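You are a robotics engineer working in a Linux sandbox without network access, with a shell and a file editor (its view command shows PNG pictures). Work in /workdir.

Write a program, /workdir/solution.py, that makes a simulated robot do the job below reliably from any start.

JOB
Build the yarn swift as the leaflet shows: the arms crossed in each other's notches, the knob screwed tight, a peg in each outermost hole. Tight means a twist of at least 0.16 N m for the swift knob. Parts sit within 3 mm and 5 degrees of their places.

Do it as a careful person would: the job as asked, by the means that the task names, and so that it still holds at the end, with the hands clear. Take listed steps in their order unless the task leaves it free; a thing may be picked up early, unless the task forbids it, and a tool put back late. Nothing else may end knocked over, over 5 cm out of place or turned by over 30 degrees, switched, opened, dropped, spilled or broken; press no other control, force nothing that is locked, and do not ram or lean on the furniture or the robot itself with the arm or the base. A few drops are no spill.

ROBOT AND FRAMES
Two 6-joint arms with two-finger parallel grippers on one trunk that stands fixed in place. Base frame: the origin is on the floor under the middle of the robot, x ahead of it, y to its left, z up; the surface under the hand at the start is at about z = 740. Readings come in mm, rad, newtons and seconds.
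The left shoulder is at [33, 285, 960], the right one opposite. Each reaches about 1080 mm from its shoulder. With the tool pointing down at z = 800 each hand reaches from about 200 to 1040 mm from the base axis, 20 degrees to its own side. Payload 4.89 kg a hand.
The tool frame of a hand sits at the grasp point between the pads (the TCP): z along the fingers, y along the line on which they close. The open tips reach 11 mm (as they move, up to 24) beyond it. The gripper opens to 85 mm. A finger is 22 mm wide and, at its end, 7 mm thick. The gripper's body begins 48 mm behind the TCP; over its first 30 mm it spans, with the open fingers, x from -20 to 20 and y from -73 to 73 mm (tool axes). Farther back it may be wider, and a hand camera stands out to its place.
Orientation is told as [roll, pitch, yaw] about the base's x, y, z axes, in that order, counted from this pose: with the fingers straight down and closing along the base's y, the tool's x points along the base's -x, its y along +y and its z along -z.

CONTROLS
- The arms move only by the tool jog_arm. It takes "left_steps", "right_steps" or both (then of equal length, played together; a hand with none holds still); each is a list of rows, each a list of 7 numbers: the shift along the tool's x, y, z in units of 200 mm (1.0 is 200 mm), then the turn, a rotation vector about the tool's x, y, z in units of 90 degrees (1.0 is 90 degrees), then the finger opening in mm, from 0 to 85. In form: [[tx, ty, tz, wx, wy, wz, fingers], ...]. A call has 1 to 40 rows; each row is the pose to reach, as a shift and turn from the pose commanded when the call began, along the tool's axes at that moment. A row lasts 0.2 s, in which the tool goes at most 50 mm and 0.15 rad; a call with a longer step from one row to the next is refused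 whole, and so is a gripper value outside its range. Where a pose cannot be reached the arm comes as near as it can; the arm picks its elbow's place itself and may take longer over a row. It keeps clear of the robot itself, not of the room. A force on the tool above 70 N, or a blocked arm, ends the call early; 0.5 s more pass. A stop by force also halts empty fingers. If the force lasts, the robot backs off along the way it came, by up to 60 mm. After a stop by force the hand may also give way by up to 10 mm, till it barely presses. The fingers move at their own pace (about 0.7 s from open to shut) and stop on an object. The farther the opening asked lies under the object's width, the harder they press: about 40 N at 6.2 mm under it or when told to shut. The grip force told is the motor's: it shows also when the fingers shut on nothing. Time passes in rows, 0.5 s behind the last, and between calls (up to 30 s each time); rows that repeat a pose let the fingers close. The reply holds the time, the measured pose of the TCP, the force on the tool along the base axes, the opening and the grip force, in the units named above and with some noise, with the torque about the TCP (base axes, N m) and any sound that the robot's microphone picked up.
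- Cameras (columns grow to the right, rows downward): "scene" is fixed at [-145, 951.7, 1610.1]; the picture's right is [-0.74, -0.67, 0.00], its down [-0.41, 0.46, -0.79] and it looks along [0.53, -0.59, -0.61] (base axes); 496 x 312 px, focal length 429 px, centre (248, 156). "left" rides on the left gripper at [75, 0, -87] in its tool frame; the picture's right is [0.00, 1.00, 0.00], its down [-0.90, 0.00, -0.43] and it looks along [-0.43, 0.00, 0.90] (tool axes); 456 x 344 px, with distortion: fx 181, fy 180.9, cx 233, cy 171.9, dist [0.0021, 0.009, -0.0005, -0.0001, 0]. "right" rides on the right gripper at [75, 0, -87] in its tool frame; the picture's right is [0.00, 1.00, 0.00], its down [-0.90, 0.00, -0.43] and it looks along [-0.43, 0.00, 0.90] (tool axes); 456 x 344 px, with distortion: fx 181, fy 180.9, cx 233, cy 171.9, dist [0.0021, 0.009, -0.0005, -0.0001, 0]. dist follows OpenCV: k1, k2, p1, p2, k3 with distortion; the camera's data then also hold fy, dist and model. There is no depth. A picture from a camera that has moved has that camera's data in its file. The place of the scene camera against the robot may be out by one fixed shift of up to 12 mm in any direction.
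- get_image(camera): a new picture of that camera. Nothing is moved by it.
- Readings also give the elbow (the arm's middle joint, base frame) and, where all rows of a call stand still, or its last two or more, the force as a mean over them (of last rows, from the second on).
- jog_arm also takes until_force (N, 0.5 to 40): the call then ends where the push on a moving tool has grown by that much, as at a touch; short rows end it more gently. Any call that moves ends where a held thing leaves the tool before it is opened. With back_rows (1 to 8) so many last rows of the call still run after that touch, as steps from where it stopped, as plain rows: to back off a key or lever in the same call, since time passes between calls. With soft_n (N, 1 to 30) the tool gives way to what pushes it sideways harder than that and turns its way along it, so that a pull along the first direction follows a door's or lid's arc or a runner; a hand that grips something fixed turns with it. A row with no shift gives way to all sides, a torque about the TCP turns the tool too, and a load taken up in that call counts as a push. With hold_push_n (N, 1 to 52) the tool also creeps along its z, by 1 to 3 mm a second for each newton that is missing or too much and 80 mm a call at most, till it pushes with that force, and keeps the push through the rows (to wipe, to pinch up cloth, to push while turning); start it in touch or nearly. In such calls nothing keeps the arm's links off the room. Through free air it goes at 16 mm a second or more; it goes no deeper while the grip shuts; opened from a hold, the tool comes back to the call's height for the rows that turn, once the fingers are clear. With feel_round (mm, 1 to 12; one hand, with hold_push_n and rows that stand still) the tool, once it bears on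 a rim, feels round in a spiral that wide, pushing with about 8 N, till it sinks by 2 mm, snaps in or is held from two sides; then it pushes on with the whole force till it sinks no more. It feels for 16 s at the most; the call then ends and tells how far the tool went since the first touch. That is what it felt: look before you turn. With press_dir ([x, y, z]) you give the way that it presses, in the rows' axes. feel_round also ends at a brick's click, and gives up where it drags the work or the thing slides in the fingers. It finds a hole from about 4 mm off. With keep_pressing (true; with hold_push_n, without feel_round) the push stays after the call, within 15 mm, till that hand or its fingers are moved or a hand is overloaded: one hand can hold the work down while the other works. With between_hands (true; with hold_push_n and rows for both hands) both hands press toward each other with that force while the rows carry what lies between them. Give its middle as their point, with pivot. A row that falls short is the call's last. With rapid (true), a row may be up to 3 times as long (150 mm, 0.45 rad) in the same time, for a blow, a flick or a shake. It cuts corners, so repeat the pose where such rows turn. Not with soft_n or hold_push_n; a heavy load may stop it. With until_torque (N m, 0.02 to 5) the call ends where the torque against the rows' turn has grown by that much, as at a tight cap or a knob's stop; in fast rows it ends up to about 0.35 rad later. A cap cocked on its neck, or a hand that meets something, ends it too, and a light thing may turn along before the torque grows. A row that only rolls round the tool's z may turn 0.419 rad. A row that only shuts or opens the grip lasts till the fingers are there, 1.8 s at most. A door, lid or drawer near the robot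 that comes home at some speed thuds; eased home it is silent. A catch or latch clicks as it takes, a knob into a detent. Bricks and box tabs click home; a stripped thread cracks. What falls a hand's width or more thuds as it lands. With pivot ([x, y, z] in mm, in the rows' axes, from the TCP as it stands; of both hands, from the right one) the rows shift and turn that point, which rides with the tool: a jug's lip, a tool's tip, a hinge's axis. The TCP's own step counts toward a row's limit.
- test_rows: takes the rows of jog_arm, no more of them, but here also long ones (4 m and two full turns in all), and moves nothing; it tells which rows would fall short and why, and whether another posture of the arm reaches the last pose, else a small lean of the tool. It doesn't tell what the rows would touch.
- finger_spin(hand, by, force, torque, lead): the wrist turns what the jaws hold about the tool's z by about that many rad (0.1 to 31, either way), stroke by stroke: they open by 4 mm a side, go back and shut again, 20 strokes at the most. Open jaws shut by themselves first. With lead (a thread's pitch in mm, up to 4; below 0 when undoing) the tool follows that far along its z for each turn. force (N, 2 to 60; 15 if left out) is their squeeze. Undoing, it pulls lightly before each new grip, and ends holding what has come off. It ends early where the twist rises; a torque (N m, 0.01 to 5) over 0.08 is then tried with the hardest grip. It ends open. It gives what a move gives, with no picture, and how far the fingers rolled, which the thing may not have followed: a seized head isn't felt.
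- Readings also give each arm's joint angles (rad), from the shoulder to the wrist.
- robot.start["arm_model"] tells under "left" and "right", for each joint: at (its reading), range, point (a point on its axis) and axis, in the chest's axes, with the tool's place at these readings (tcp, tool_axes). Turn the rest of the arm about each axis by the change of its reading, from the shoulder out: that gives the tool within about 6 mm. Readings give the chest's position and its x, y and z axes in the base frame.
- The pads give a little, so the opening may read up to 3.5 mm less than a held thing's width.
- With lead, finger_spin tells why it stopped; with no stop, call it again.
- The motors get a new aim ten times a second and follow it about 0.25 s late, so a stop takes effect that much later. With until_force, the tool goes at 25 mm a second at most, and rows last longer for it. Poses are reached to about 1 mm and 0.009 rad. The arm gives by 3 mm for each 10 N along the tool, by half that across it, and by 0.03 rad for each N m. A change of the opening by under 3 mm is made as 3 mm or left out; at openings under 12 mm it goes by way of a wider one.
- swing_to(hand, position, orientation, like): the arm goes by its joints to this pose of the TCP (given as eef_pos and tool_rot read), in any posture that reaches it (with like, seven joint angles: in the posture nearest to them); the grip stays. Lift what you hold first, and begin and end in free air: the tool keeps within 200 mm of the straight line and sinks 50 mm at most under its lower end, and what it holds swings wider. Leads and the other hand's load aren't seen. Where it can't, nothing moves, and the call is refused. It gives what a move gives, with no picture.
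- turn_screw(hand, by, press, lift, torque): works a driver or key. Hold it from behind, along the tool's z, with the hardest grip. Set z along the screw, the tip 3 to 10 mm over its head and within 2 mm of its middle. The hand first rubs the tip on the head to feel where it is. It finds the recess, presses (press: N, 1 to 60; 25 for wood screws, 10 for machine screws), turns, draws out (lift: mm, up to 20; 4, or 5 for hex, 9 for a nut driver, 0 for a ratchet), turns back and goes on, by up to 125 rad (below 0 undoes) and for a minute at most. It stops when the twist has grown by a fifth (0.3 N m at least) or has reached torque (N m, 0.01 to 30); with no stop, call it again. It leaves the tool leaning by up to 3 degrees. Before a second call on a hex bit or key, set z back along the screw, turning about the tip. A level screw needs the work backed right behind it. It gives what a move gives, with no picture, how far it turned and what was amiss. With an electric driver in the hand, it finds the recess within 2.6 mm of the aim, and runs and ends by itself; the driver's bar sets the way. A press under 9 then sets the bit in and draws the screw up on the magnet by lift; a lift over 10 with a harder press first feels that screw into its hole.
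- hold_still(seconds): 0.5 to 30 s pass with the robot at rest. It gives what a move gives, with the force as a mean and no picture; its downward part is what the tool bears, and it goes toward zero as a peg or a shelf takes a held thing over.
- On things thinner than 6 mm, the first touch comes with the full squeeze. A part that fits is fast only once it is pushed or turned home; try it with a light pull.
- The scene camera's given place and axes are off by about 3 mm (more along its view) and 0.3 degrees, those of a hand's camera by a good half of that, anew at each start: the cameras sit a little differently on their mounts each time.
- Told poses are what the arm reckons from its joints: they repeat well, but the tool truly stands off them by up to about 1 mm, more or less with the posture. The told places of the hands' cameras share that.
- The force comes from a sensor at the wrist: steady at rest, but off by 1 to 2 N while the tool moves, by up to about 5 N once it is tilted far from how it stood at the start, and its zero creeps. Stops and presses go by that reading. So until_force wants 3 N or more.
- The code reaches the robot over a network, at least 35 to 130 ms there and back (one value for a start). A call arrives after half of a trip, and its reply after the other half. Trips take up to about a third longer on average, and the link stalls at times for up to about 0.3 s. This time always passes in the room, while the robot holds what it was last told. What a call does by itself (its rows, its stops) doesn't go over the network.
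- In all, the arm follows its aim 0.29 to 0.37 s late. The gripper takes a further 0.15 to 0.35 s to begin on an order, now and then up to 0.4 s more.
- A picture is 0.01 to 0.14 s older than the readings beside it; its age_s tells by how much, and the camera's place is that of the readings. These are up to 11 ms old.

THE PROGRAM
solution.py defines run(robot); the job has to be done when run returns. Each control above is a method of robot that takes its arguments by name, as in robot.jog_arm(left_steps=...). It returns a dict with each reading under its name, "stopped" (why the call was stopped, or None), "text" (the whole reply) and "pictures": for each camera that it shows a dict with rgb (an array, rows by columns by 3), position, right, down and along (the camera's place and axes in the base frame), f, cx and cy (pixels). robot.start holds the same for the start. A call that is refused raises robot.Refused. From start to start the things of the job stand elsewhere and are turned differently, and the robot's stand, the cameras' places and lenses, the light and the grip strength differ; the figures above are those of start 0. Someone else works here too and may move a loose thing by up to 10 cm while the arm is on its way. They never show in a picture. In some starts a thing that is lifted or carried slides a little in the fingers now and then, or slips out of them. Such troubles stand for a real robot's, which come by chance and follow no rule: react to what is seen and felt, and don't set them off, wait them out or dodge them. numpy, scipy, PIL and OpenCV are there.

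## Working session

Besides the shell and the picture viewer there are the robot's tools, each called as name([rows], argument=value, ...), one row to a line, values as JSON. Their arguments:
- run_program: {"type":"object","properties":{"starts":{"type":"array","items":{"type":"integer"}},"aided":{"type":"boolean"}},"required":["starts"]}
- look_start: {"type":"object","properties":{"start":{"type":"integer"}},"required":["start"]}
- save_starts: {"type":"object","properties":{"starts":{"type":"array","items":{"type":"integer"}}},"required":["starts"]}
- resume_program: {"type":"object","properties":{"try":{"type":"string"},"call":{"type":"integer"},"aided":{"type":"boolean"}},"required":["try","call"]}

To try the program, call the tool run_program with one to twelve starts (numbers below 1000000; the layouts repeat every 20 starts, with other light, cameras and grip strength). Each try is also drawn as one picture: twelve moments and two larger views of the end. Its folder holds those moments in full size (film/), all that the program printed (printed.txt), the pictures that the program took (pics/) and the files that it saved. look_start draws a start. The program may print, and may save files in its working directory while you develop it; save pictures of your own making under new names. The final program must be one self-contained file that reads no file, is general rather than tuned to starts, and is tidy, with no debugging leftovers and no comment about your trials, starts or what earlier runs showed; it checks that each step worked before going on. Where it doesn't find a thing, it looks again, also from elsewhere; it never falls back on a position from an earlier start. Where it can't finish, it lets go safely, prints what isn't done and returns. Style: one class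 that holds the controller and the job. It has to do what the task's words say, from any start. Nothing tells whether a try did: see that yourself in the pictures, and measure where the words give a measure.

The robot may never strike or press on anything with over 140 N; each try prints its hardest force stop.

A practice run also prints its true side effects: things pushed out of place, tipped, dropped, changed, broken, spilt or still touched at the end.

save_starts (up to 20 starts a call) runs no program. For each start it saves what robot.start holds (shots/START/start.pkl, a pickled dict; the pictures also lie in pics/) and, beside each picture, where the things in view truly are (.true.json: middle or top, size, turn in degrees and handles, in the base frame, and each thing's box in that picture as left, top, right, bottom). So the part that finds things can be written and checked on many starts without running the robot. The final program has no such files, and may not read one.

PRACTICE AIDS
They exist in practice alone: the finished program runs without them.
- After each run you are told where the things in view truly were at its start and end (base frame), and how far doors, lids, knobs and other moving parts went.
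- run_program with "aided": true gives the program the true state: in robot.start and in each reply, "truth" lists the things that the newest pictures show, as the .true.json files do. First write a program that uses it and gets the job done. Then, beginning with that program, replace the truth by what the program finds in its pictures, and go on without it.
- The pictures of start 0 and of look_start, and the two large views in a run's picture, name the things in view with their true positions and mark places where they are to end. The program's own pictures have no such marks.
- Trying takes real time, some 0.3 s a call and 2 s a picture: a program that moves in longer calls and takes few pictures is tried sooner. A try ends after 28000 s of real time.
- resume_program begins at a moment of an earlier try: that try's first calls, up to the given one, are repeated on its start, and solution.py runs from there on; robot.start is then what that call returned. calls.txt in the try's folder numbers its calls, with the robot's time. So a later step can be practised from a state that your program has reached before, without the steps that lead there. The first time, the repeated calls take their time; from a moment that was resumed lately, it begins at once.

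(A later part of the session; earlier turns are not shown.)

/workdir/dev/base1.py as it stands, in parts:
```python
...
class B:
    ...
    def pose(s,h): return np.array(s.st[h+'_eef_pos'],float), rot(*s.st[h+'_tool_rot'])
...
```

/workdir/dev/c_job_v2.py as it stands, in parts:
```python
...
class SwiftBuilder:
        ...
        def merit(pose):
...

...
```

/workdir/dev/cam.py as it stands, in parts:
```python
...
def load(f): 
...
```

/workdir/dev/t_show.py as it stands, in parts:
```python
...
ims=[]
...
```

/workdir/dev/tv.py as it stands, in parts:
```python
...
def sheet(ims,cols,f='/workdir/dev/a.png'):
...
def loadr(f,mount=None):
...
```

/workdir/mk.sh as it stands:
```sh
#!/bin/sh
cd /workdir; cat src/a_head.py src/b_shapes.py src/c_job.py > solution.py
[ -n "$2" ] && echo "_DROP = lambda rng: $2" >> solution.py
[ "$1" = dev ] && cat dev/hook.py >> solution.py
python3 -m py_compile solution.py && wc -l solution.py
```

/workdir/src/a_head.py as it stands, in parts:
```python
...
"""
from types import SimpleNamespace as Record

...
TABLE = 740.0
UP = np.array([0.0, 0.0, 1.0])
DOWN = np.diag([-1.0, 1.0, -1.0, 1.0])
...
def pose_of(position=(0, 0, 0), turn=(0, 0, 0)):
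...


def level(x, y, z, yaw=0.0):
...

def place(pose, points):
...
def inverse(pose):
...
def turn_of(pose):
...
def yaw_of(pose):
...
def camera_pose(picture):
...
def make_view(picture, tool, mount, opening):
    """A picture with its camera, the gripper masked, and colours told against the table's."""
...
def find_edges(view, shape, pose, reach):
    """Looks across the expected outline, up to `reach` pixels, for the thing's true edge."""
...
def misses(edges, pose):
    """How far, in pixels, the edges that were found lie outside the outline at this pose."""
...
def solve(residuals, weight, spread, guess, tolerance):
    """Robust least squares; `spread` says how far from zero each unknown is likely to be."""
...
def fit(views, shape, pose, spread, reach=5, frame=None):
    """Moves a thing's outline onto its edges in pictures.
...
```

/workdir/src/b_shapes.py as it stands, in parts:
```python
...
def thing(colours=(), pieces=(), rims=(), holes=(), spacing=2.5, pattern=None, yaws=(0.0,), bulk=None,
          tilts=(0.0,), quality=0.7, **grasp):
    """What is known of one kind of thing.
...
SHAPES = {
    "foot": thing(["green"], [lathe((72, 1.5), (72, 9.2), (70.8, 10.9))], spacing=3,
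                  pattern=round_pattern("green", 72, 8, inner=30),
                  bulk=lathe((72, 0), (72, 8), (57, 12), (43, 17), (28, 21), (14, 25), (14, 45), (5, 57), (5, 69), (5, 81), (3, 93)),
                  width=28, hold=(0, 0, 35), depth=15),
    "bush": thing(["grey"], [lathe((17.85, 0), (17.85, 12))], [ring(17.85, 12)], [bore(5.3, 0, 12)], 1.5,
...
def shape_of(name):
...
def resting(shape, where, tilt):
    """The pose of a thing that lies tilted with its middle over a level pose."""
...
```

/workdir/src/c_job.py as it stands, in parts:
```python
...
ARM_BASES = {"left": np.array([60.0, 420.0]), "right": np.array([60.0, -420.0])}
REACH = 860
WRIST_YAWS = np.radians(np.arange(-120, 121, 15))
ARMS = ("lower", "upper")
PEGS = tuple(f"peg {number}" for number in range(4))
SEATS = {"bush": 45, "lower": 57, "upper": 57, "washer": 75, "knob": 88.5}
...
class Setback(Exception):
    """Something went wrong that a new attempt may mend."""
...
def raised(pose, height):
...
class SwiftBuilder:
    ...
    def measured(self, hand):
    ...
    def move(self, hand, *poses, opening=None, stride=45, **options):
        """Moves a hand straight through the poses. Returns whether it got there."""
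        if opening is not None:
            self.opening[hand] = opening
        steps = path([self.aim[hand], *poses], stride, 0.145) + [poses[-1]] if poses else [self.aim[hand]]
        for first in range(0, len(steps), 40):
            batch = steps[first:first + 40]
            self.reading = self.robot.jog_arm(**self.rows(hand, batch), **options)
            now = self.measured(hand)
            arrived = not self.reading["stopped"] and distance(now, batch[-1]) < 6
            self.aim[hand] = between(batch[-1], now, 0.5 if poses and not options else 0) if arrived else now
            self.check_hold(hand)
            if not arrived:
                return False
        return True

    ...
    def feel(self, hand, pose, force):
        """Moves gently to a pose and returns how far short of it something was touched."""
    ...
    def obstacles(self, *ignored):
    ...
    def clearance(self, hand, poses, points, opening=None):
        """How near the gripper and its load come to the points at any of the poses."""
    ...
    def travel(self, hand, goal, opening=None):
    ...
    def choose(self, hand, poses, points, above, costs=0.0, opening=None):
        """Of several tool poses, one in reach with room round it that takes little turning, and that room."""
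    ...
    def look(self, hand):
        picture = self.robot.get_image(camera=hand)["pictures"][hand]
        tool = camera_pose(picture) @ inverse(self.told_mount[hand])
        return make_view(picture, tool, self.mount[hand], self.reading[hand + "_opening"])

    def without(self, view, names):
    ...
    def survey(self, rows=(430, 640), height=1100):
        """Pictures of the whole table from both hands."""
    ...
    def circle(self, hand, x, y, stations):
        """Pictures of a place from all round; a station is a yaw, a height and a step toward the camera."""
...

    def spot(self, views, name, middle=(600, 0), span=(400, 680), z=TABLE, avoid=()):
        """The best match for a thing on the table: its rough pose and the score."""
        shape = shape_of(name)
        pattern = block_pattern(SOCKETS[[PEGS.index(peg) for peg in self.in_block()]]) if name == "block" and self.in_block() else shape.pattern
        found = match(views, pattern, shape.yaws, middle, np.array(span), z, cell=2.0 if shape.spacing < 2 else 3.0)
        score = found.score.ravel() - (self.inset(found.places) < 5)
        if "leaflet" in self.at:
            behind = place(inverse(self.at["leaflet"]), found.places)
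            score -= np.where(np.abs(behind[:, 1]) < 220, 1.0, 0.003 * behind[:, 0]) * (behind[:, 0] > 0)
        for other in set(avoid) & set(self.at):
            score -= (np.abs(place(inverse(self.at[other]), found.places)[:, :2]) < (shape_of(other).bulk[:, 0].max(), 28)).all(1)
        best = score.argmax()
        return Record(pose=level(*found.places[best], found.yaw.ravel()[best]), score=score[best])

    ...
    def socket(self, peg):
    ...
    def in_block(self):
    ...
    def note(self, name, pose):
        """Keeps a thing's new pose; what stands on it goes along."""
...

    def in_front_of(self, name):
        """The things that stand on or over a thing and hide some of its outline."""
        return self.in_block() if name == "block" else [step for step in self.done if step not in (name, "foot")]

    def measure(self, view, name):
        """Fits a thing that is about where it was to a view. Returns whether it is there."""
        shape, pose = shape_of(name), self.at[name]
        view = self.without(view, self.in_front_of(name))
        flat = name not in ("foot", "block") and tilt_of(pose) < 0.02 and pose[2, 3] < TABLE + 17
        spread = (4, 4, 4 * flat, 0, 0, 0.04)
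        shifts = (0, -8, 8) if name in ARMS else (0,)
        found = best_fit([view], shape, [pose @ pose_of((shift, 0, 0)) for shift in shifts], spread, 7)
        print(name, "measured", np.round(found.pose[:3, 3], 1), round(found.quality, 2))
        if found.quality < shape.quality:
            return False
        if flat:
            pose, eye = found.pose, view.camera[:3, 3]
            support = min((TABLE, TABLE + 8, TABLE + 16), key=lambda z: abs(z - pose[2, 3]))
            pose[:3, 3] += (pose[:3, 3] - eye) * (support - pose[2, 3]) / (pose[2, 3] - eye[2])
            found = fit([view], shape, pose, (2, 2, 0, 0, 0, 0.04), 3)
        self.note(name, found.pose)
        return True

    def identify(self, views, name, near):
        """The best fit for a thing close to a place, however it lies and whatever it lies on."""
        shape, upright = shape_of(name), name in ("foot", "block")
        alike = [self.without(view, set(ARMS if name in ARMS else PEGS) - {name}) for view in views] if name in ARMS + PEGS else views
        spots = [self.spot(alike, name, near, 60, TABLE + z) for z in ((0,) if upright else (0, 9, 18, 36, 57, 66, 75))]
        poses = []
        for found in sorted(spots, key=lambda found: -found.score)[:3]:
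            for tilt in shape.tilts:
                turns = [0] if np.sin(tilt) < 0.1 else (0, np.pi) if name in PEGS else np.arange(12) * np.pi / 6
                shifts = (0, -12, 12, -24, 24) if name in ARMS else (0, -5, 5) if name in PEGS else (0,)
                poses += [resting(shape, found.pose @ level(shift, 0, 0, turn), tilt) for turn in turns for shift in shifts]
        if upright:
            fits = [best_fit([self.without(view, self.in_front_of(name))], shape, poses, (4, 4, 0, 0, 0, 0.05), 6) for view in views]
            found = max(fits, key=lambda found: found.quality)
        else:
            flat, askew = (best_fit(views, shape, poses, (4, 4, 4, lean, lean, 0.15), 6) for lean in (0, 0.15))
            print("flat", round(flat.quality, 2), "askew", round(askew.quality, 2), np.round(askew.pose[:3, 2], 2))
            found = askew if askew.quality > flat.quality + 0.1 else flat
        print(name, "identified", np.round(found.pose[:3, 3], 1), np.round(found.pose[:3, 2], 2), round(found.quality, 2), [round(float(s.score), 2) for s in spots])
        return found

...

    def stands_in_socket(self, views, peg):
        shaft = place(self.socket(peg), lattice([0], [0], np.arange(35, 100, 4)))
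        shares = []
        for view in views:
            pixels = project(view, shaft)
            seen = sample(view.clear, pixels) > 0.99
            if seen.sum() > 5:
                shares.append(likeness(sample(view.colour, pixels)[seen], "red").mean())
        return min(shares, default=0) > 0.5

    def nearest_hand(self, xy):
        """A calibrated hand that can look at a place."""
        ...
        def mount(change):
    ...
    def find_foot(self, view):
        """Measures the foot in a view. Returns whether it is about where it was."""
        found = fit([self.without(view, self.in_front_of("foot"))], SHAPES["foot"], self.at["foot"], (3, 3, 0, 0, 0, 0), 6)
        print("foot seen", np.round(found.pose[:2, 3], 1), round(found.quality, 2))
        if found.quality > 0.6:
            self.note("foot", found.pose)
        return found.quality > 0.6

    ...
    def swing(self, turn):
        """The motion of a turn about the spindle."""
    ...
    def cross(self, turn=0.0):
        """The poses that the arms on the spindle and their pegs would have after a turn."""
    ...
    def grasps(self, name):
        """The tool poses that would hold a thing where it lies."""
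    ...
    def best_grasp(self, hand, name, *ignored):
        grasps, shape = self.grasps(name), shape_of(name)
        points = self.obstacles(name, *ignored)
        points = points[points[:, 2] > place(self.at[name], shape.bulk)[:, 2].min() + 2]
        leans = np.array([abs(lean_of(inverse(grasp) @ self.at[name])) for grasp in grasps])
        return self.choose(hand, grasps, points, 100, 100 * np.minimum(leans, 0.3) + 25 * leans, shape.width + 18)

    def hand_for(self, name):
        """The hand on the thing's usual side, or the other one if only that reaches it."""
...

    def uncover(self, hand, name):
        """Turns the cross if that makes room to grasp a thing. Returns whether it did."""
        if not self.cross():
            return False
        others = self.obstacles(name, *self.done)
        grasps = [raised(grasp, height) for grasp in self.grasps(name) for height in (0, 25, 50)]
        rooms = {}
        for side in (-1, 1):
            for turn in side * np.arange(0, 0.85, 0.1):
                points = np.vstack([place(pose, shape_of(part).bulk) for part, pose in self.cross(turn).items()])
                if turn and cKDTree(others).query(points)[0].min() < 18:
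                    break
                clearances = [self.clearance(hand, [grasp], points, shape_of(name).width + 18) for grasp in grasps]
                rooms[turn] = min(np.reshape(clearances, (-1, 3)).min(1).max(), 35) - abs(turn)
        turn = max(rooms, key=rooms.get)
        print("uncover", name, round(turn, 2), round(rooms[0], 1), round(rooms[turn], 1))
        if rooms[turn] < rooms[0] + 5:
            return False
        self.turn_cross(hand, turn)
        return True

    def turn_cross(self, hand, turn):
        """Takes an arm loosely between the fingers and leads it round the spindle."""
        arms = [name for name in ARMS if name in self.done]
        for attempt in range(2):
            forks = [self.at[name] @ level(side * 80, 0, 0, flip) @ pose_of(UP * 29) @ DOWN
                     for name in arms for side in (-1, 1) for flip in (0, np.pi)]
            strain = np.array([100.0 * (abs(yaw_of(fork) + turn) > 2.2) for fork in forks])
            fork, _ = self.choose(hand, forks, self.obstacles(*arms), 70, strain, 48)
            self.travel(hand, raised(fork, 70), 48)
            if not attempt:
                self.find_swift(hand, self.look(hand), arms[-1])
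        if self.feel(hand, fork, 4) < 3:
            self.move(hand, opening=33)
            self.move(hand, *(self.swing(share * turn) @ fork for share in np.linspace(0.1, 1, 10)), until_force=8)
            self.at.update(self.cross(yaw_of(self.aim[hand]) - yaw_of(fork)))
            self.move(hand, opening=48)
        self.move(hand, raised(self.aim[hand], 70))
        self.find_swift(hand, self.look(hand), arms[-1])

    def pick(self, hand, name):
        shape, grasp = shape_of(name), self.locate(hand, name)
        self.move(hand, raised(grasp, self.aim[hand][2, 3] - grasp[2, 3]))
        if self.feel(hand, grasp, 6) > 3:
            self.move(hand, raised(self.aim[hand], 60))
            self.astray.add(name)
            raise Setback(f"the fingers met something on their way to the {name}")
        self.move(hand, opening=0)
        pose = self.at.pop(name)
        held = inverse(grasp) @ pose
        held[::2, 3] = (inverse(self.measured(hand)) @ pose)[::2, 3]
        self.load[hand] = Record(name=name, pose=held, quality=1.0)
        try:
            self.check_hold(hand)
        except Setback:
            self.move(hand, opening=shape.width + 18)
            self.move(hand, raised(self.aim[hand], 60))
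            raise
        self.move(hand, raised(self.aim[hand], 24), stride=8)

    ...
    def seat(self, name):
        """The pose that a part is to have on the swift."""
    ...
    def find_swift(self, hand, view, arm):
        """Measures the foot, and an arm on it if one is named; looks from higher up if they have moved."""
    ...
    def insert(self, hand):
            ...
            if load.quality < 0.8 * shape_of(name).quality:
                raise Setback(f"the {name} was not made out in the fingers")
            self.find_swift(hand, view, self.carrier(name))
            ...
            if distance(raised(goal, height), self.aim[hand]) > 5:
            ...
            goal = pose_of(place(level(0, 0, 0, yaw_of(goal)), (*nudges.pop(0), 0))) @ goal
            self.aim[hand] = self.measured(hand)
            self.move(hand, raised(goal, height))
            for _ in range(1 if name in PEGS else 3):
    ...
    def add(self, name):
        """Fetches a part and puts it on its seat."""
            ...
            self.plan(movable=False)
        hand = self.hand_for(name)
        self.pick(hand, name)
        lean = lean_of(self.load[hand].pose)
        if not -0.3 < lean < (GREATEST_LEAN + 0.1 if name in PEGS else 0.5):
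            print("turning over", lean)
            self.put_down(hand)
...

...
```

```bash
cd /workdir && cat > dev/t_mount.py <<'EOF'
import sys; exec(open('/workdir/dev/tv.py').read())
np.set_printoptions(suppress=True, linewidth=170)
A=np.radians(25.5)
M0=np.eye(4); M0[:3,:3]=np.array([[0,1,0],[-np.cos(A),0,-np.sin(A)],[-np.sin(A),0,np.cos(A)]]).T; M0[:3,3]=(75,0,-87)
rows=[]
for r in sorted(glob.glob('/workdir/runs/01[79]_*')):
    fs=sorted(glob.glob(r+'/v*.pkl'))[:30]; D=[pickle.load(open(f,'rb')) for f in fs]
    for hand in ('left','right'):
        idx=[i for i,d in enumerate(D) if d['hand']==hand and d['who'].startswith('stand_foot/calibrate/circle')]
        if len(idx)<3: continue
        idx=[i for i in idx if i>idx[-1]-5]
        told=D[idx[0]]['told']; E=told@inverse(M0)
        epos=DOWN[:3,:3]@(told[:3,3]-M0[:3,3]); erot=DOWN[:3,:3]@E[:3,:3]@DOWN[:3,:3].T
        V=[]
        for i in idx:
            d=D[i]; pic=dict(d['pic']); pic['rgb']=cv2.imdecode(pic['rgb'],1); C=camera_pose(pic)
            C[:3,3]-=epos; C[:3,:3]=erot.T@C[:3,:3]
            V.append(make_view(pic,C@inverse(M0),M0,d['opening']))
        foot=D[idx[0]]['at']['foot']; x,y,_=foot[:3,3]; sh=SHAPES['foot']
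        edges=[find_edges(v,sh,fit([v],sh,foot,(5,5,3,0,0,0),8).pose,2) for v in V]
        def res(c):
            for e in edges: e.view.camera=e.view.tool@pose_of(c[:3])@M0@pose_of(turn=c[3:6])
            return np.concatenate([misses(e,level(x+c[6],y+c[7],TABLE))-c[8] for e in edges])
        w=.1*np.concatenate([e.weight for e in edges]); out=[]
        for sp in ([1e-6]*6+[5,5,.2],[2,2,3,.004,.004,.004,5,5,.2]):
            c=np.zeros(9)
            for t in (5,1.5): c=solve(res,w,np.array(sp),c,t)
            out.append((c,np.std(res(c))))
        c=out[1][0]
        print(r[-7:],hand[0],len(idx),'told',(told[:3,3]-M0[:3,3]).round(1),(turn_of(E)*1e3).round(1),'| cal',c[:3].round(1),(c[3:6]*1e3).round(1),'rms',round(out[0][1],2),round(out[1][1],2))
        rows.append(np.r_[told[:3,3]-M0[:3,3],turn_of(E)*1e3,c[:3],c[3:6]*1e3])
rows=np.array(rows); print(rows.mean(0).round(2)); print(rows.std(0).round(2))
EOF
python3 dev/t_mount.py
```

```text
start20 l 3 told [ 0.7  0.2 -0.6] [ 0.  -0.3  0.3] | cal [-0.9 -0.5 -1.3] [-1.6 -0.1  0.2] rms 0.75 0.13
start20 r 3 told [ 1.2 -0.6  0. ] [-0.4 -1.4 -0.3] | cal [ 0.3 -0.6 -1.2] [-0.3 -0.6 -0. ] rms 0.38 0.16
start21 l 3 told [-0.9  0.5 -0.5] [0.8 0.8 0.3] | cal [ 2.4  0.7 -3.7] [1.3 0.9 0.3] rms 1.05 0.17
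start21 r 3 told [ 0.2  1.1 -0.2] [-0.4  0.5  0.8] | cal [-0.   1.1 -1.2] [ 0.5  0.9 -0. ] rms 0.59 0.15
start22 l 3 told [ 0.7  0.4 -0.5] [ 1.7 -0.5  0.3] | cal [-0.8  1.1 -1.9] [-1.1  0.8 -0.2] rms 0.92 0.14
start22 r 3 told [ 1.4 -0.6 -0.2] [ 1.6 -0.5  0.1] | cal [-0.6 -0.5 -0.9] [-1.5  0.4  0.7] rms 0.52 0.17
start26 l 3 told [-0.5 -0.4 -0.3] [1.  1.3 0.6] | cal [0.2 0.3 0.9] [-0.4  0.4  0.2] rms 0.25 0.12
start26 r 3 told [-1.1  0.5 -0.1] [1.  1.3 1. ] | cal [-0.6 -0.   0.9] [-0.6 -0.1 -0.1] rms 0.26 0.11
start27 l 3 told [ 0.   1.1 -0.6] [-0.   0.5 -0.1] | cal [-1.2  0.2 -0.4] [-1.7  0.3  0. ] rms 0.81 0.17
start27 r 3 told [ 1.1  0.6 -0.1] [-0.4  1.  -0.4] | cal [-0.6 -0.3 -1.4] [-0.4  0.2  0.4] rms 0.44 0.14
start31 l 3 told [-0.8 -0.5 -0.7] [-1.8  1.  -0.3] | cal [-0.2  0.5  0.8] [-0.7  0.8  0.2] rms 0.35 0.13
start31 r 3 told [-0.9  0.6 -0.1] [-0.9 -0.6  1.3] | cal [-0.3  1.1 -1.4] [-2.3  0.9  0. ] rms 0.79 0.16
start32 l 3 told [-0.2  0.3 -0.3] [ 0.8 -0.5 -0.2] | cal [ 0.6  0.6 -1.5] [-0.4  1.2  0.5] rms 0.61 0.49
start32 r 3 told [ 0.2  0.9 -0.4] [0.5 0.2 0.3] | cal [ 0.7  0.2 -4. ] [-0.4  0.5  0.2] rms 0.45 0.25
start35 l 3 told [ 0.6 -0.4 -0.7] [ 0.3 -0.6 -1.3] | cal [-0.4  0.3  0.4] [-1.2  0.1 -0.1] rms 0.31 0.12
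start35 r 3 told [ 0.2 -1.  -0.4] [-0.2 -0.7 -1. ] | cal [ 0.4 -1.5 -2.7] [ 0.1 -1.2  0. ] rms 0.89 0.12
start36 l 3 told [ 0.6  0.4 -0.3] [-0.5 -0.7  0.6] | cal [-0.8  1.5  0.8] [-1.3  2.5  1.1] rms 1.17 0.19
start36 r 3 told [ 1.3  0.3 -0.4] [-0.4  0.   1.1] | cal [ 1.5  0.5 -1.6] [0.8 0.9 0.4] rms 0.72 0.12
start37 l 3 told [-0.4  0.8 -0.7] [ 1.1  0.1 -0.7] | cal [-1.1 -0.8 -0.3] [-2.3 -0.4  0.2] rms 0.94 0.15
start37 r 3 told [ 0.4  1.6 -0.1] [ 0.7  0.4 -0.2] | cal [ 0.3 -0.2 -1. ] [-0.7  0.4  0.5] rms 0.18 0.14
start38 l 3 told [-0.7 -0.4 -0.5] [-0.2  0.6  0.9] | cal [-0.1 -0.2 -0.6] [-1.1 -0.5 -0.3] rms 0.3 0.14
start38 r 3 told [-1.1  0.3 -0.5] [-0.8  0.8 -0.3] | cal [ 0.4 -0.8 -2.5] [-1.8  0.2  0.8] rms 0.5 0.21
start39 l 3 told [ 0.6 -0.4 -0.5] [ 1.  -2.2 -0.7] | cal [-1.6  0.4  4.1] [-1.4  0.3 -0.1] rms 0.66 0.13
start39 r 3 told [-0.2 -1.  -0.2] [ 1.2 -0.4 -1.3] | cal [ 0.3 -1.2  0.7] [ 0.  -2.2 -1. ] rms 0.87 0.15
start40 l 3 told [ 0.8  0.  -0.3] [ 0.5 -1.1 -0.4] | cal [-1.3  0.3  0.7] [-0.8  0.8  0.4] rms 0.67 0.17
start40 r 3 told [ 0.9 -0.6 -0.2] [ 0.9 -0.2  0.8] | cal [ 1.2  0.8 -3. ] [0.3 0.9 0.2] rms 0.57 0.14
start42 l 3 told [ 0.4  0.5 -0.6] [-0.8  2.4 -0.4] | cal [-0.1  0.2  0.8] [-0.7  0.1 -0.1] rms 0.23 0.18
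start42 r 3 told [ 1.4  0.2 -0.1] [-0.6  1.   0.2] | cal [ 1.4  1.  -1. ] [-0.1  1.5  0.6] rms 0.85 0.17
start46 l 3 told [ 0.7 -0.4 -0.4] [-0.2  1.8  0.8] | cal [-1.6  0.9  0.7] [-1.3  1.   0.1] rms 1.11 0.56
start46 r 3 told [ 0.4 -0.9 -0.1] [-0.2  1.7  0.1] | cal [ 1.  -0.6 -2.3] [0.  0.6 0.9] rms 0.51 0.4
start47 l 3 told [-0.2  0.8 -0.6] [0.6 0.1 0.1] | cal [ 0.1 -0.3 -1. ] [-0.6 -0.4 -0.2] rms 0.26 0.12
start47 r 3 told [ 0.7  1.1 -0.4] [ 1.3 -1.   0.5] | cal [ 0.4  0.6 -1.9] [-0.2  0.2 -0.2] rms 0.3 0.12
start51 l 3 told [-0.3  1.  -0.5] [-0.8  0.   0.3] | cal [ 0.1 -1.3 -3. ] [-0.9 -1.4 -0.3] rms 0.86 0.12
start51 r 3 told [ 0.1  1.5 -0.1] [-1.2  0.8  0.5] | cal [-1.1  1.4  2.1] [-1.3  1.1  0. ] rms 0.95 0.12
start52 l 3 told [-0.1 -0.7 -0.3] [ 0.7  1.  -0.2] | cal [ 0.2  0.5 -1.6] [-1.5  0.7  0.1] rms 0.42 0.16
start52 r 3 told [-1.1 -1.  -0.2] [0.7 1.2 1.3] | cal [-0.8  1.4 -0.1] [-1.7  1.9  0.6] rms 1.12 0.14
start58 l 3 told [ 0.   0.5 -0.2] [0.6 0.1 0.2] | cal [ 0.5  1.4 -0.2] [-0.3  1.1 -0. ] rms 0.83 0.17
start58 r 3 told [ 0.6  1.  -0.2] [ 0.4 -0.4  0.1] | cal [ 0.1  0.6 -2.3] [-0.1  1.5  0.9] rms 0.48 0.17
start59 l 3 told [ 0.2  0.6 -0.3] [ 0.1  0.2 -1. ] | cal [-0.7 -0.4 -1.6] [-1.   0.   0.3] rms 0.61 0.12
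start59 r 3 told [ 1.   0.4 -0.5] [ 0.4  1.3 -1.5] | cal [-0.5 -0.8 -2.7] [-0.7 -1.2 -0.5] rms 0.76 0.12
[ 0.2   0.21 -0.35  0.19  0.23  0.06 -0.08  0.19 -0.89 -0.73  0.37  0.17]
[0.71 0.71 0.19 0.79 0.95 0.7  0.87 0.79 1.62 0.78 0.9  0.4 ]
```

```bash
cd /workdir && python3 - <<'EOF'
import pickle,numpy as np
np.set_printoptions(suppress=True,precision=2)
import glob
for f in sorted(glob.glob('/workdir/runs/019_start46/s*washer.pkl')):
    s=pickle.load(open(f,'rb')); print(f[-16:], s['aim']['right'][:3,3], s['aim']['right'][:3,2], s['opening'])
EOF
sed -n '/DROP washer/,/-- knob/p' runs/019_start46/log.txt | grep -E '!!|short|sits' | cut -c1-250; sed -n '/DROP peg 3/,$p' runs/019_start46/log.txt | sed -E 's/v([0-9]+)[lr]c[0-9]+ /v\1 /g' | sed -n '8,22p' | cut -c1-150; sed -n '172,182p' runs/019_start46/calls.txt | tr '\n' ';';  python3 dev/t_show.py 019_start46:41 019_start46:121 019_start59:26 019_start52:47
```

```text
/s140_washer.pkl [ 328.75 -608.8  1039.7 ] [-0. -0. -1.] {'left': 48, 'right': 54}
/s154_washer.pkl [432.8  26.6 882. ] [-0.   -0.01 -1.  ] {'left': 48, 'right': 0}
/s177_washer.pkl [412.4 -12.3 821.5] [ 0.27  0.29 -0.92] {'left': 85, 'right': 50}
/s180_washer.pkl [411.3 -11.1 891.6] [ 0.23  0.3  -0.92] {'left': 85, 'right': 50}
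/s186_washer.pkl [411.7 -12.5 821. ] [ 0.27  0.3  -0.92] {'left': 85, 'right': 50}
/s189_washer.pkl [411.2 -11.7 892.4] [ 0.23  0.3  -0.93] {'left': 85, 'right': 50}
/s195_washer.pkl [412.  -11.9 820.4] [ 0.27  0.3  -0.92] {'left': 85, 'right': 50}
short -0.2 [-0.2, 0.8, 4.3] False
washer sits [ 0.4  0.4 -1.1] 0.2 0.79
upper seen [-0.   0.6 -0.1] -0.1 0.95
peg 3 sits [ 2.8 -0.1  0.8] 1.1 0.18
v120 v121 peg 3 searched [487. -68. 740.] 0.28
v122 v123 v124 v125 peg 3 searched [470. -86. 806.] 0.33
v126 v127 v128 flat 0.18 askew 0.19 [ 0.68 -0.74 -0.03]
peg 3 identified [ 511.4 -122.5  782.6] [-0.65  0.76  0.02] 0.18 [0.28, 0.28, 0.3, 0.3, 0.28, 0.28, 0.31]
v129 v130 v131 v132 v133 v134 peg 3 searched [464. -74. 806.] 0.25
SETBACK peg 3 the peg 3 was not found
-- peg 3 t 923.7 call 613
v135 foot seen [452.   66.2] 0.98
upper seen [-0.3  0.6 -0.3] 0.1 0.99
peg 3 sits [-0.9  2.7 -3.1] 1.3 0.39
v136 foot seen [451.5  65.9] 0.99
upper seen [ 0.   0.4 -0.1] -0.1 0.92
peg 3 sits [ 2.8 -0.2  0.7] 1.4 0.17
172 224.8 s test_rows;173 224.9 s test_rows;174 230.2 s jog_arm;175 230.3 s get_image;176 230.4 s test_rows;177 232.0 s jog_arm;178 232.1 s test_rows;179 232.2 s test_rows;180 233.4 s jog_arm;181 233.5 s test_rows;182 233.6 s test_rows;
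```

View /workdir/dev/a.png

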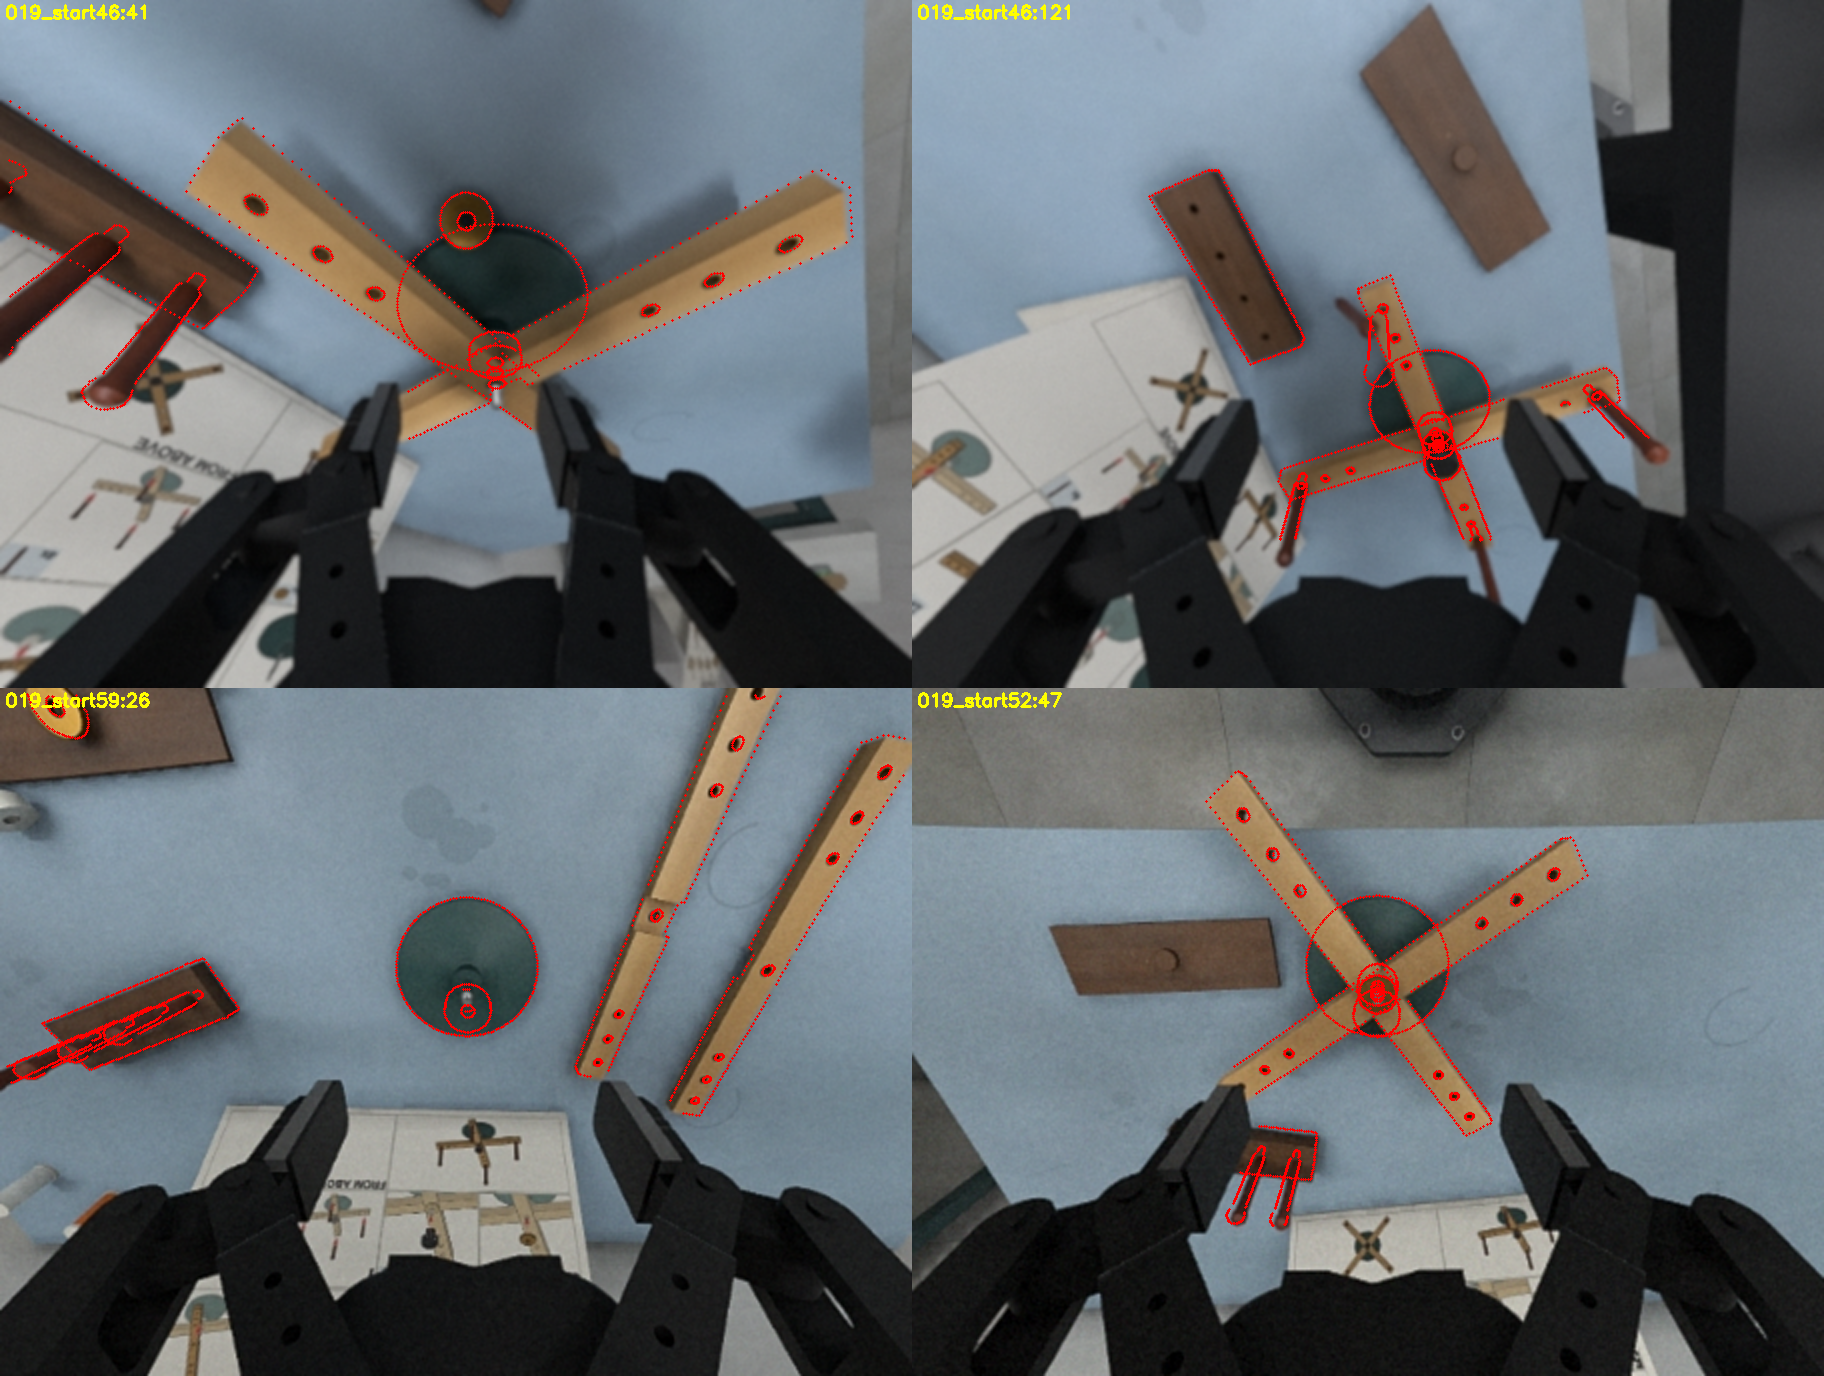

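```bash
cd /workdir && python3 - <<'EOF'
exec(open('/workdir/dev/tv.py').read())
ims=[loadr(f'/workdir/runs/019_start59/v{n:03d}.pkl').raw for n in (27,31,32,33,34,35)]
sheet(ims,3)
EOF
```

```text
(no output)
```

View /workdir/dev/a.png

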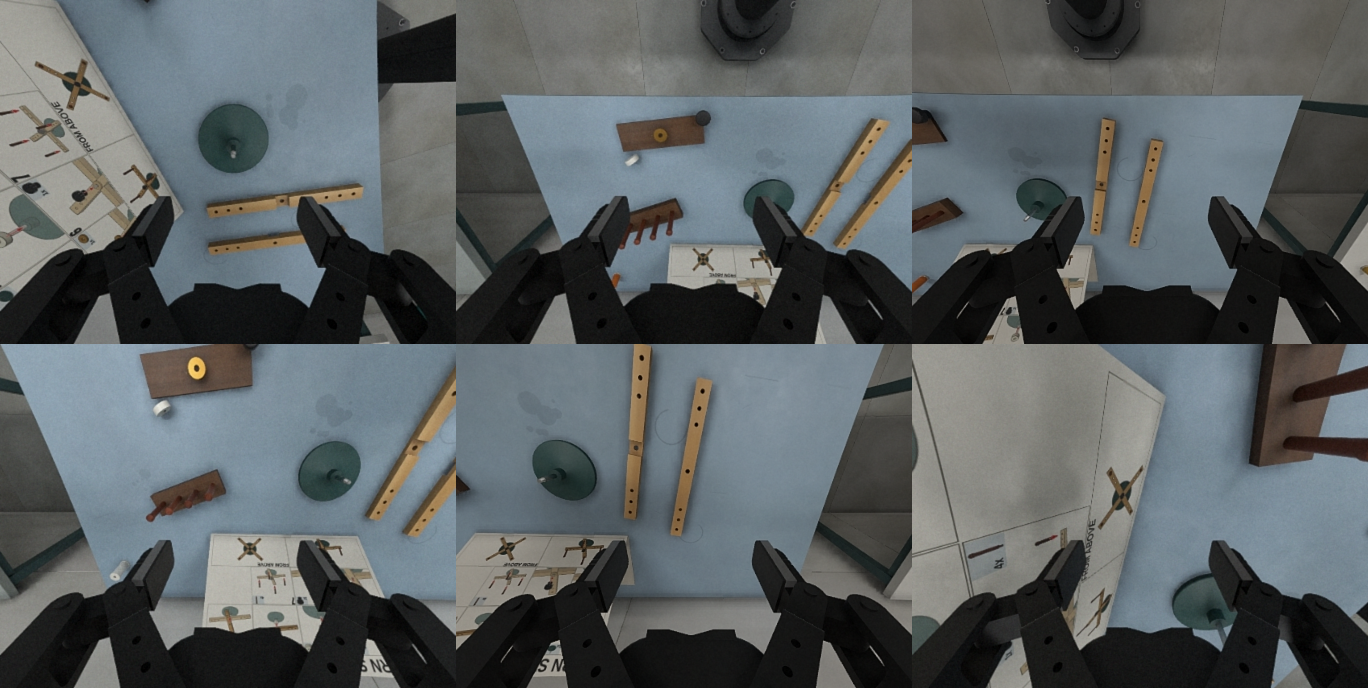

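```bash
cd /workdir && python3 - <<'EOF'
s=open('src/c_job.py').read()
def rep(a,b):
    global s
    assert s.count(a)==1,(s.count(a),a)
    s=s.replace(a,b)
def cut(a,b,new):
    global s
    i=s.index(a); j=s.index(b,i); s=s[:i]+new+s[j:]
rep("0.5 if poses and not options else 0","0.35 if poses and not options else 0")
rep("            self.aim[hand] = self.measured(hand)\n            self.move(hand, raised(goal, height))","            self.move(hand, raised(goal, height))")
rep('''        tool = camera_pose(picture) @ inverse(self.told_mount[hand])
        return make_view(picture, tool, self.mount[hand], self.reading[hand + "_opening"])''','''        return make_view(picture, self.measured(hand), self.mount[hand], self.reading[hand + "_opening"])''')
rep('''z=TABLE, avoid=()):
        """The best match for a thing on the table: its rough pose and the score."""''','''z=TABLE, avoid=(), false_leads=()):
        """The best match for a thing on the table: its rough pose and the score."""''')
rep('''        best = score.argmax()
''','''        for lead in false_leads:
            score -= np.linalg.norm(found.places[:, :2] - lead, axis=1) < 50
        best = score.argmax()
''')
cut('    def in_front_of(','    def measure(','''    def in_front_of(self, name, z):
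        """The things that may hide a thing whose underside is at this height, or be taken for it."""
        if name == "block":
            return self.in_block() + list(self.cross())
        alike = ARMS if name in ARMS else PEGS if name in PEGS else ()
        above = [part for part in self.done if part in self.at and self.at[part][2, 3] > z + 3]
        return {*alike, *above} - {name}

''')
rep('''        view = self.without(view, self.in_front_of(name))
        flat =''','''        view = self.without(view, self.in_front_of(name, place(pose, shape.bulk)[:, 2].min()))
        flat =''')
rep('''self.without(view, self.in_front_of("foot"))''','''self.without(view, self.in_front_of("foot", TABLE))''')
cut('    def identify(','    def stands_in_socket(','''    def afloat(self, name, pose):
        """Whether a thing at this pose would be sunk in the table or have nothing to rest on."""
        bulk = place(pose, shape_of(name).bulk)
        height = bulk[:, 2].min() - TABLE
        return height < -5 or height > 6 and cKDTree(self.obstacles(name)).query(bulk)[0].min() > 9

    def leads(self, views, name, heights, *area, **options):
        """For each height at which a thing may lie, the views of what is there and its best match; best first."""
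        leads = []
        for z in TABLE + np.array((0,) if name in UPRIGHT else heights):
            clear = [self.without(view, self.in_front_of(name, z)) for view in views]
            leads.append(Record(views=clear, **vars(self.spot(clear, name, *area, z, **options))))
        return sorted(leads, key=lambda lead: -lead.score)

    def identify(self, views, name, near):
        """The best fit for a thing close to a place, however it lies and whatever it lies on."""
        shape, fits = shape_of(name), []
        shifts = (0, -12, 12, -24, 24) if name in ARMS else (0, -5, 5) if name in PEGS else (0,)
        for lead in self.leads(views, name, (0, 9, 18, 36, 57, 66, 75), near, 60)[:3]:
            if name in UPRIGHT:
                fits += [fit([view], shape, lead.pose, (4, 4, 0, 0, 0, 0.05), 6) for view in lead.views]
                continue
            for tilt in shape.tilts:
                turns = [0] if np.sin(tilt) < 0.1 else (0, np.pi) if name in PEGS else np.arange(12) * np.pi / 6
                for turn, shift, lean in product(turns, shifts, (0, 0.15)):
                    found = fit(lead.views, shape, resting(shape, lead.pose @ level(shift, 0, 0, turn), tilt), (4, 4, 4, lean, lean, 0.15), 6)
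                    found.quality -= 0.07 * (lean > 0) + 0.25 * self.afloat(name, found.pose)
                    fits.append(found)
        found = max(fits, key=lambda found: found.quality)
        print(name, "identified", np.round(found.pose[:3, 3], 1), np.round(found.pose[:3, 2], 2), round(found.quality, 2))
        return found

    def search(self, name):
        """Looks for a thing that has left its place: round there, under the cross, and all over the table."""
        self.astray.add(name)
        last = self.at[name][:2, 3]
        for stage in ("near", "table", "under"):
            hand = self.nearest_hand(last)
            if stage == "under" and (name == "foot" or not self.turn_cross(hand, lambda turn: 40 * min(abs(turn), 0.5))):
                break
            views = self.survey((360, 540, 720)) if stage == "table" else self.circle(hand, *last, [(0, 280, 30), (1.2, 280, 30)])
            area, false_leads = ((600, 0), (400, 680)) if stage == "table" else (last, 240), []
            while views and len(false_leads) < (4 if stage == "table" else 2):
                lead = self.leads(views, name, (0, 18, 72), *area, false_leads=false_leads)[0]
                print(name, "searched", stage, np.round(lead.pose[:3, 3]), round(float(lead.score), 2))
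                if lead.score < (0.25 if stage == "table" else 0.45):
                    break
                near, height = lead.pose[:2, 3], 200 if name in ARMS else 150
                close = self.circle(self.nearest_hand(near), *near, [(yaw, height, 0) for yaw in (1.8, 0, -1.8)])
                found = self.identify(close or views, name, near)
                if found.quality > 0.8 * shape_of(name).quality:
                    return self.note(name, found.pose)
                false_leads.append(near)
            if name in PEGS and self.stands_in_socket(views, name):
                return self.note(name, self.socket(name))
        raise Setback(f"the {name} was not found")

''')
rep('ARMS = ("lower", "upper")\n','UPRIGHT = ("foot", "block")\nARMS = ("lower", "upper")\n')
rep('name not in ("foot", "block") and tilt_of','name not in UPRIGHT and tilt_of')
rep("100 * np.minimum(leans, 0.3) + 25 * leans","100 * np.minimum(leans, 0.3) + 60 * leans")
cut('    def uncover(','    def pick(','''    def uncover(self, hand, name):
        """Turns the cross if that makes room to grasp a thing. Returns whether it did."""
        approaches = [[raised(grasp, height) for height in (0, 25, 50)] for grasp in self.grasps(name)]

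        def room(turn):
            points = np.vstack([place(pose, shape_of(part).bulk) for part, pose in self.cross(turn).items()])
            return min(35, max(self.clearance(hand, poses, points, shape_of(name).width + 18) for poses in approaches))

        return self.turn_cross(hand, room)

    def turn_cross(self, hand, merit):
        """Leads the cross round to the turn of most merit that nothing blocks. Returns whether it did."""
        arms = [name for name in ARMS if name in self.done]
        if not arms:
            return False
        others, merits = cKDTree(self.obstacles(*self.done)), {0.0: merit(0.0) + 3}
        for side in (-1, 1):
            for turn in side * np.arange(0.1, 1.2, 0.1):
                if min(others.query(place(pose, shape_of(part).bulk))[0].min() for part, pose in self.cross(turn).items()) < 18:
                    break
                merits[turn] = merit(turn) - abs(turn)
        turn = max(merits, key=merits.get)
        print("turn cross", round(turn, 2), round(merits[0], 1), round(merits[turn], 1))
        if not turn:
            return False
        for _ in range(2):
            forks = [self.at[name] @ level(side * 80, 0, 0, flip) @ pose_of(UP * 29) @ DOWN
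                     for name, side, flip in product(arms, (-1, 1), (0, np.pi))]
            strain = np.array([100.0 * (abs(yaw_of(fork) + turn) > 2.2) for fork in forks])
            fork, _ = self.choose(hand, forks, self.obstacles(*arms), 70, strain, 48)
            self.travel(hand, raised(fork, 70), 48)
            self.find_swift(hand, self.look(hand), arms[-1])
        if self.feel(hand, fork, 4) < 3:
            self.move(hand, opening=33)
            self.move(hand, *(self.swing(share * turn) @ fork for share in np.linspace(0.1, 1, 10)), until_force=8)
            self.at.update(self.cross(yaw_of(self.aim[hand]) - yaw_of(fork)))
            self.move(hand, opening=48)
        self.move(hand, raised(self.aim[hand], 70))
        self.find_swift(hand, self.look(hand), arms[-1])
        return True

''')
rep('''        hand = self.hand_for(name)
        self.pick(hand, name)
''','''        hand = self.hand_for(name)
        if name in PEGS:
            self.turn_cross(hand, lambda turn: -max(REACH, np.linalg.norm((self.swing(turn) @ self.seat(name))[:2, 3] - ARM_BASES[hand])))
        self.pick(hand, name)
''')
open('src/c_job.py','w').write(s)
s=open('src/a_head.py').read()
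rep("from types import","from itertools import product\nfrom types import")
open('src/a_head.py','w').write(s)
s=open('dev/hook.py').read()
rep("tool = camera_pose(picture) @ inverse(self.told_mount[hand])","tool = self.measured(hand)")
open('dev/hook.py','w').write(s)
EOF
./mk.sh dev '{n: rng.uniform(0.15, 0.7) for n in ("bush", "washer", "knob", "peg 1")}'
```

```text
1342 solution.py
```

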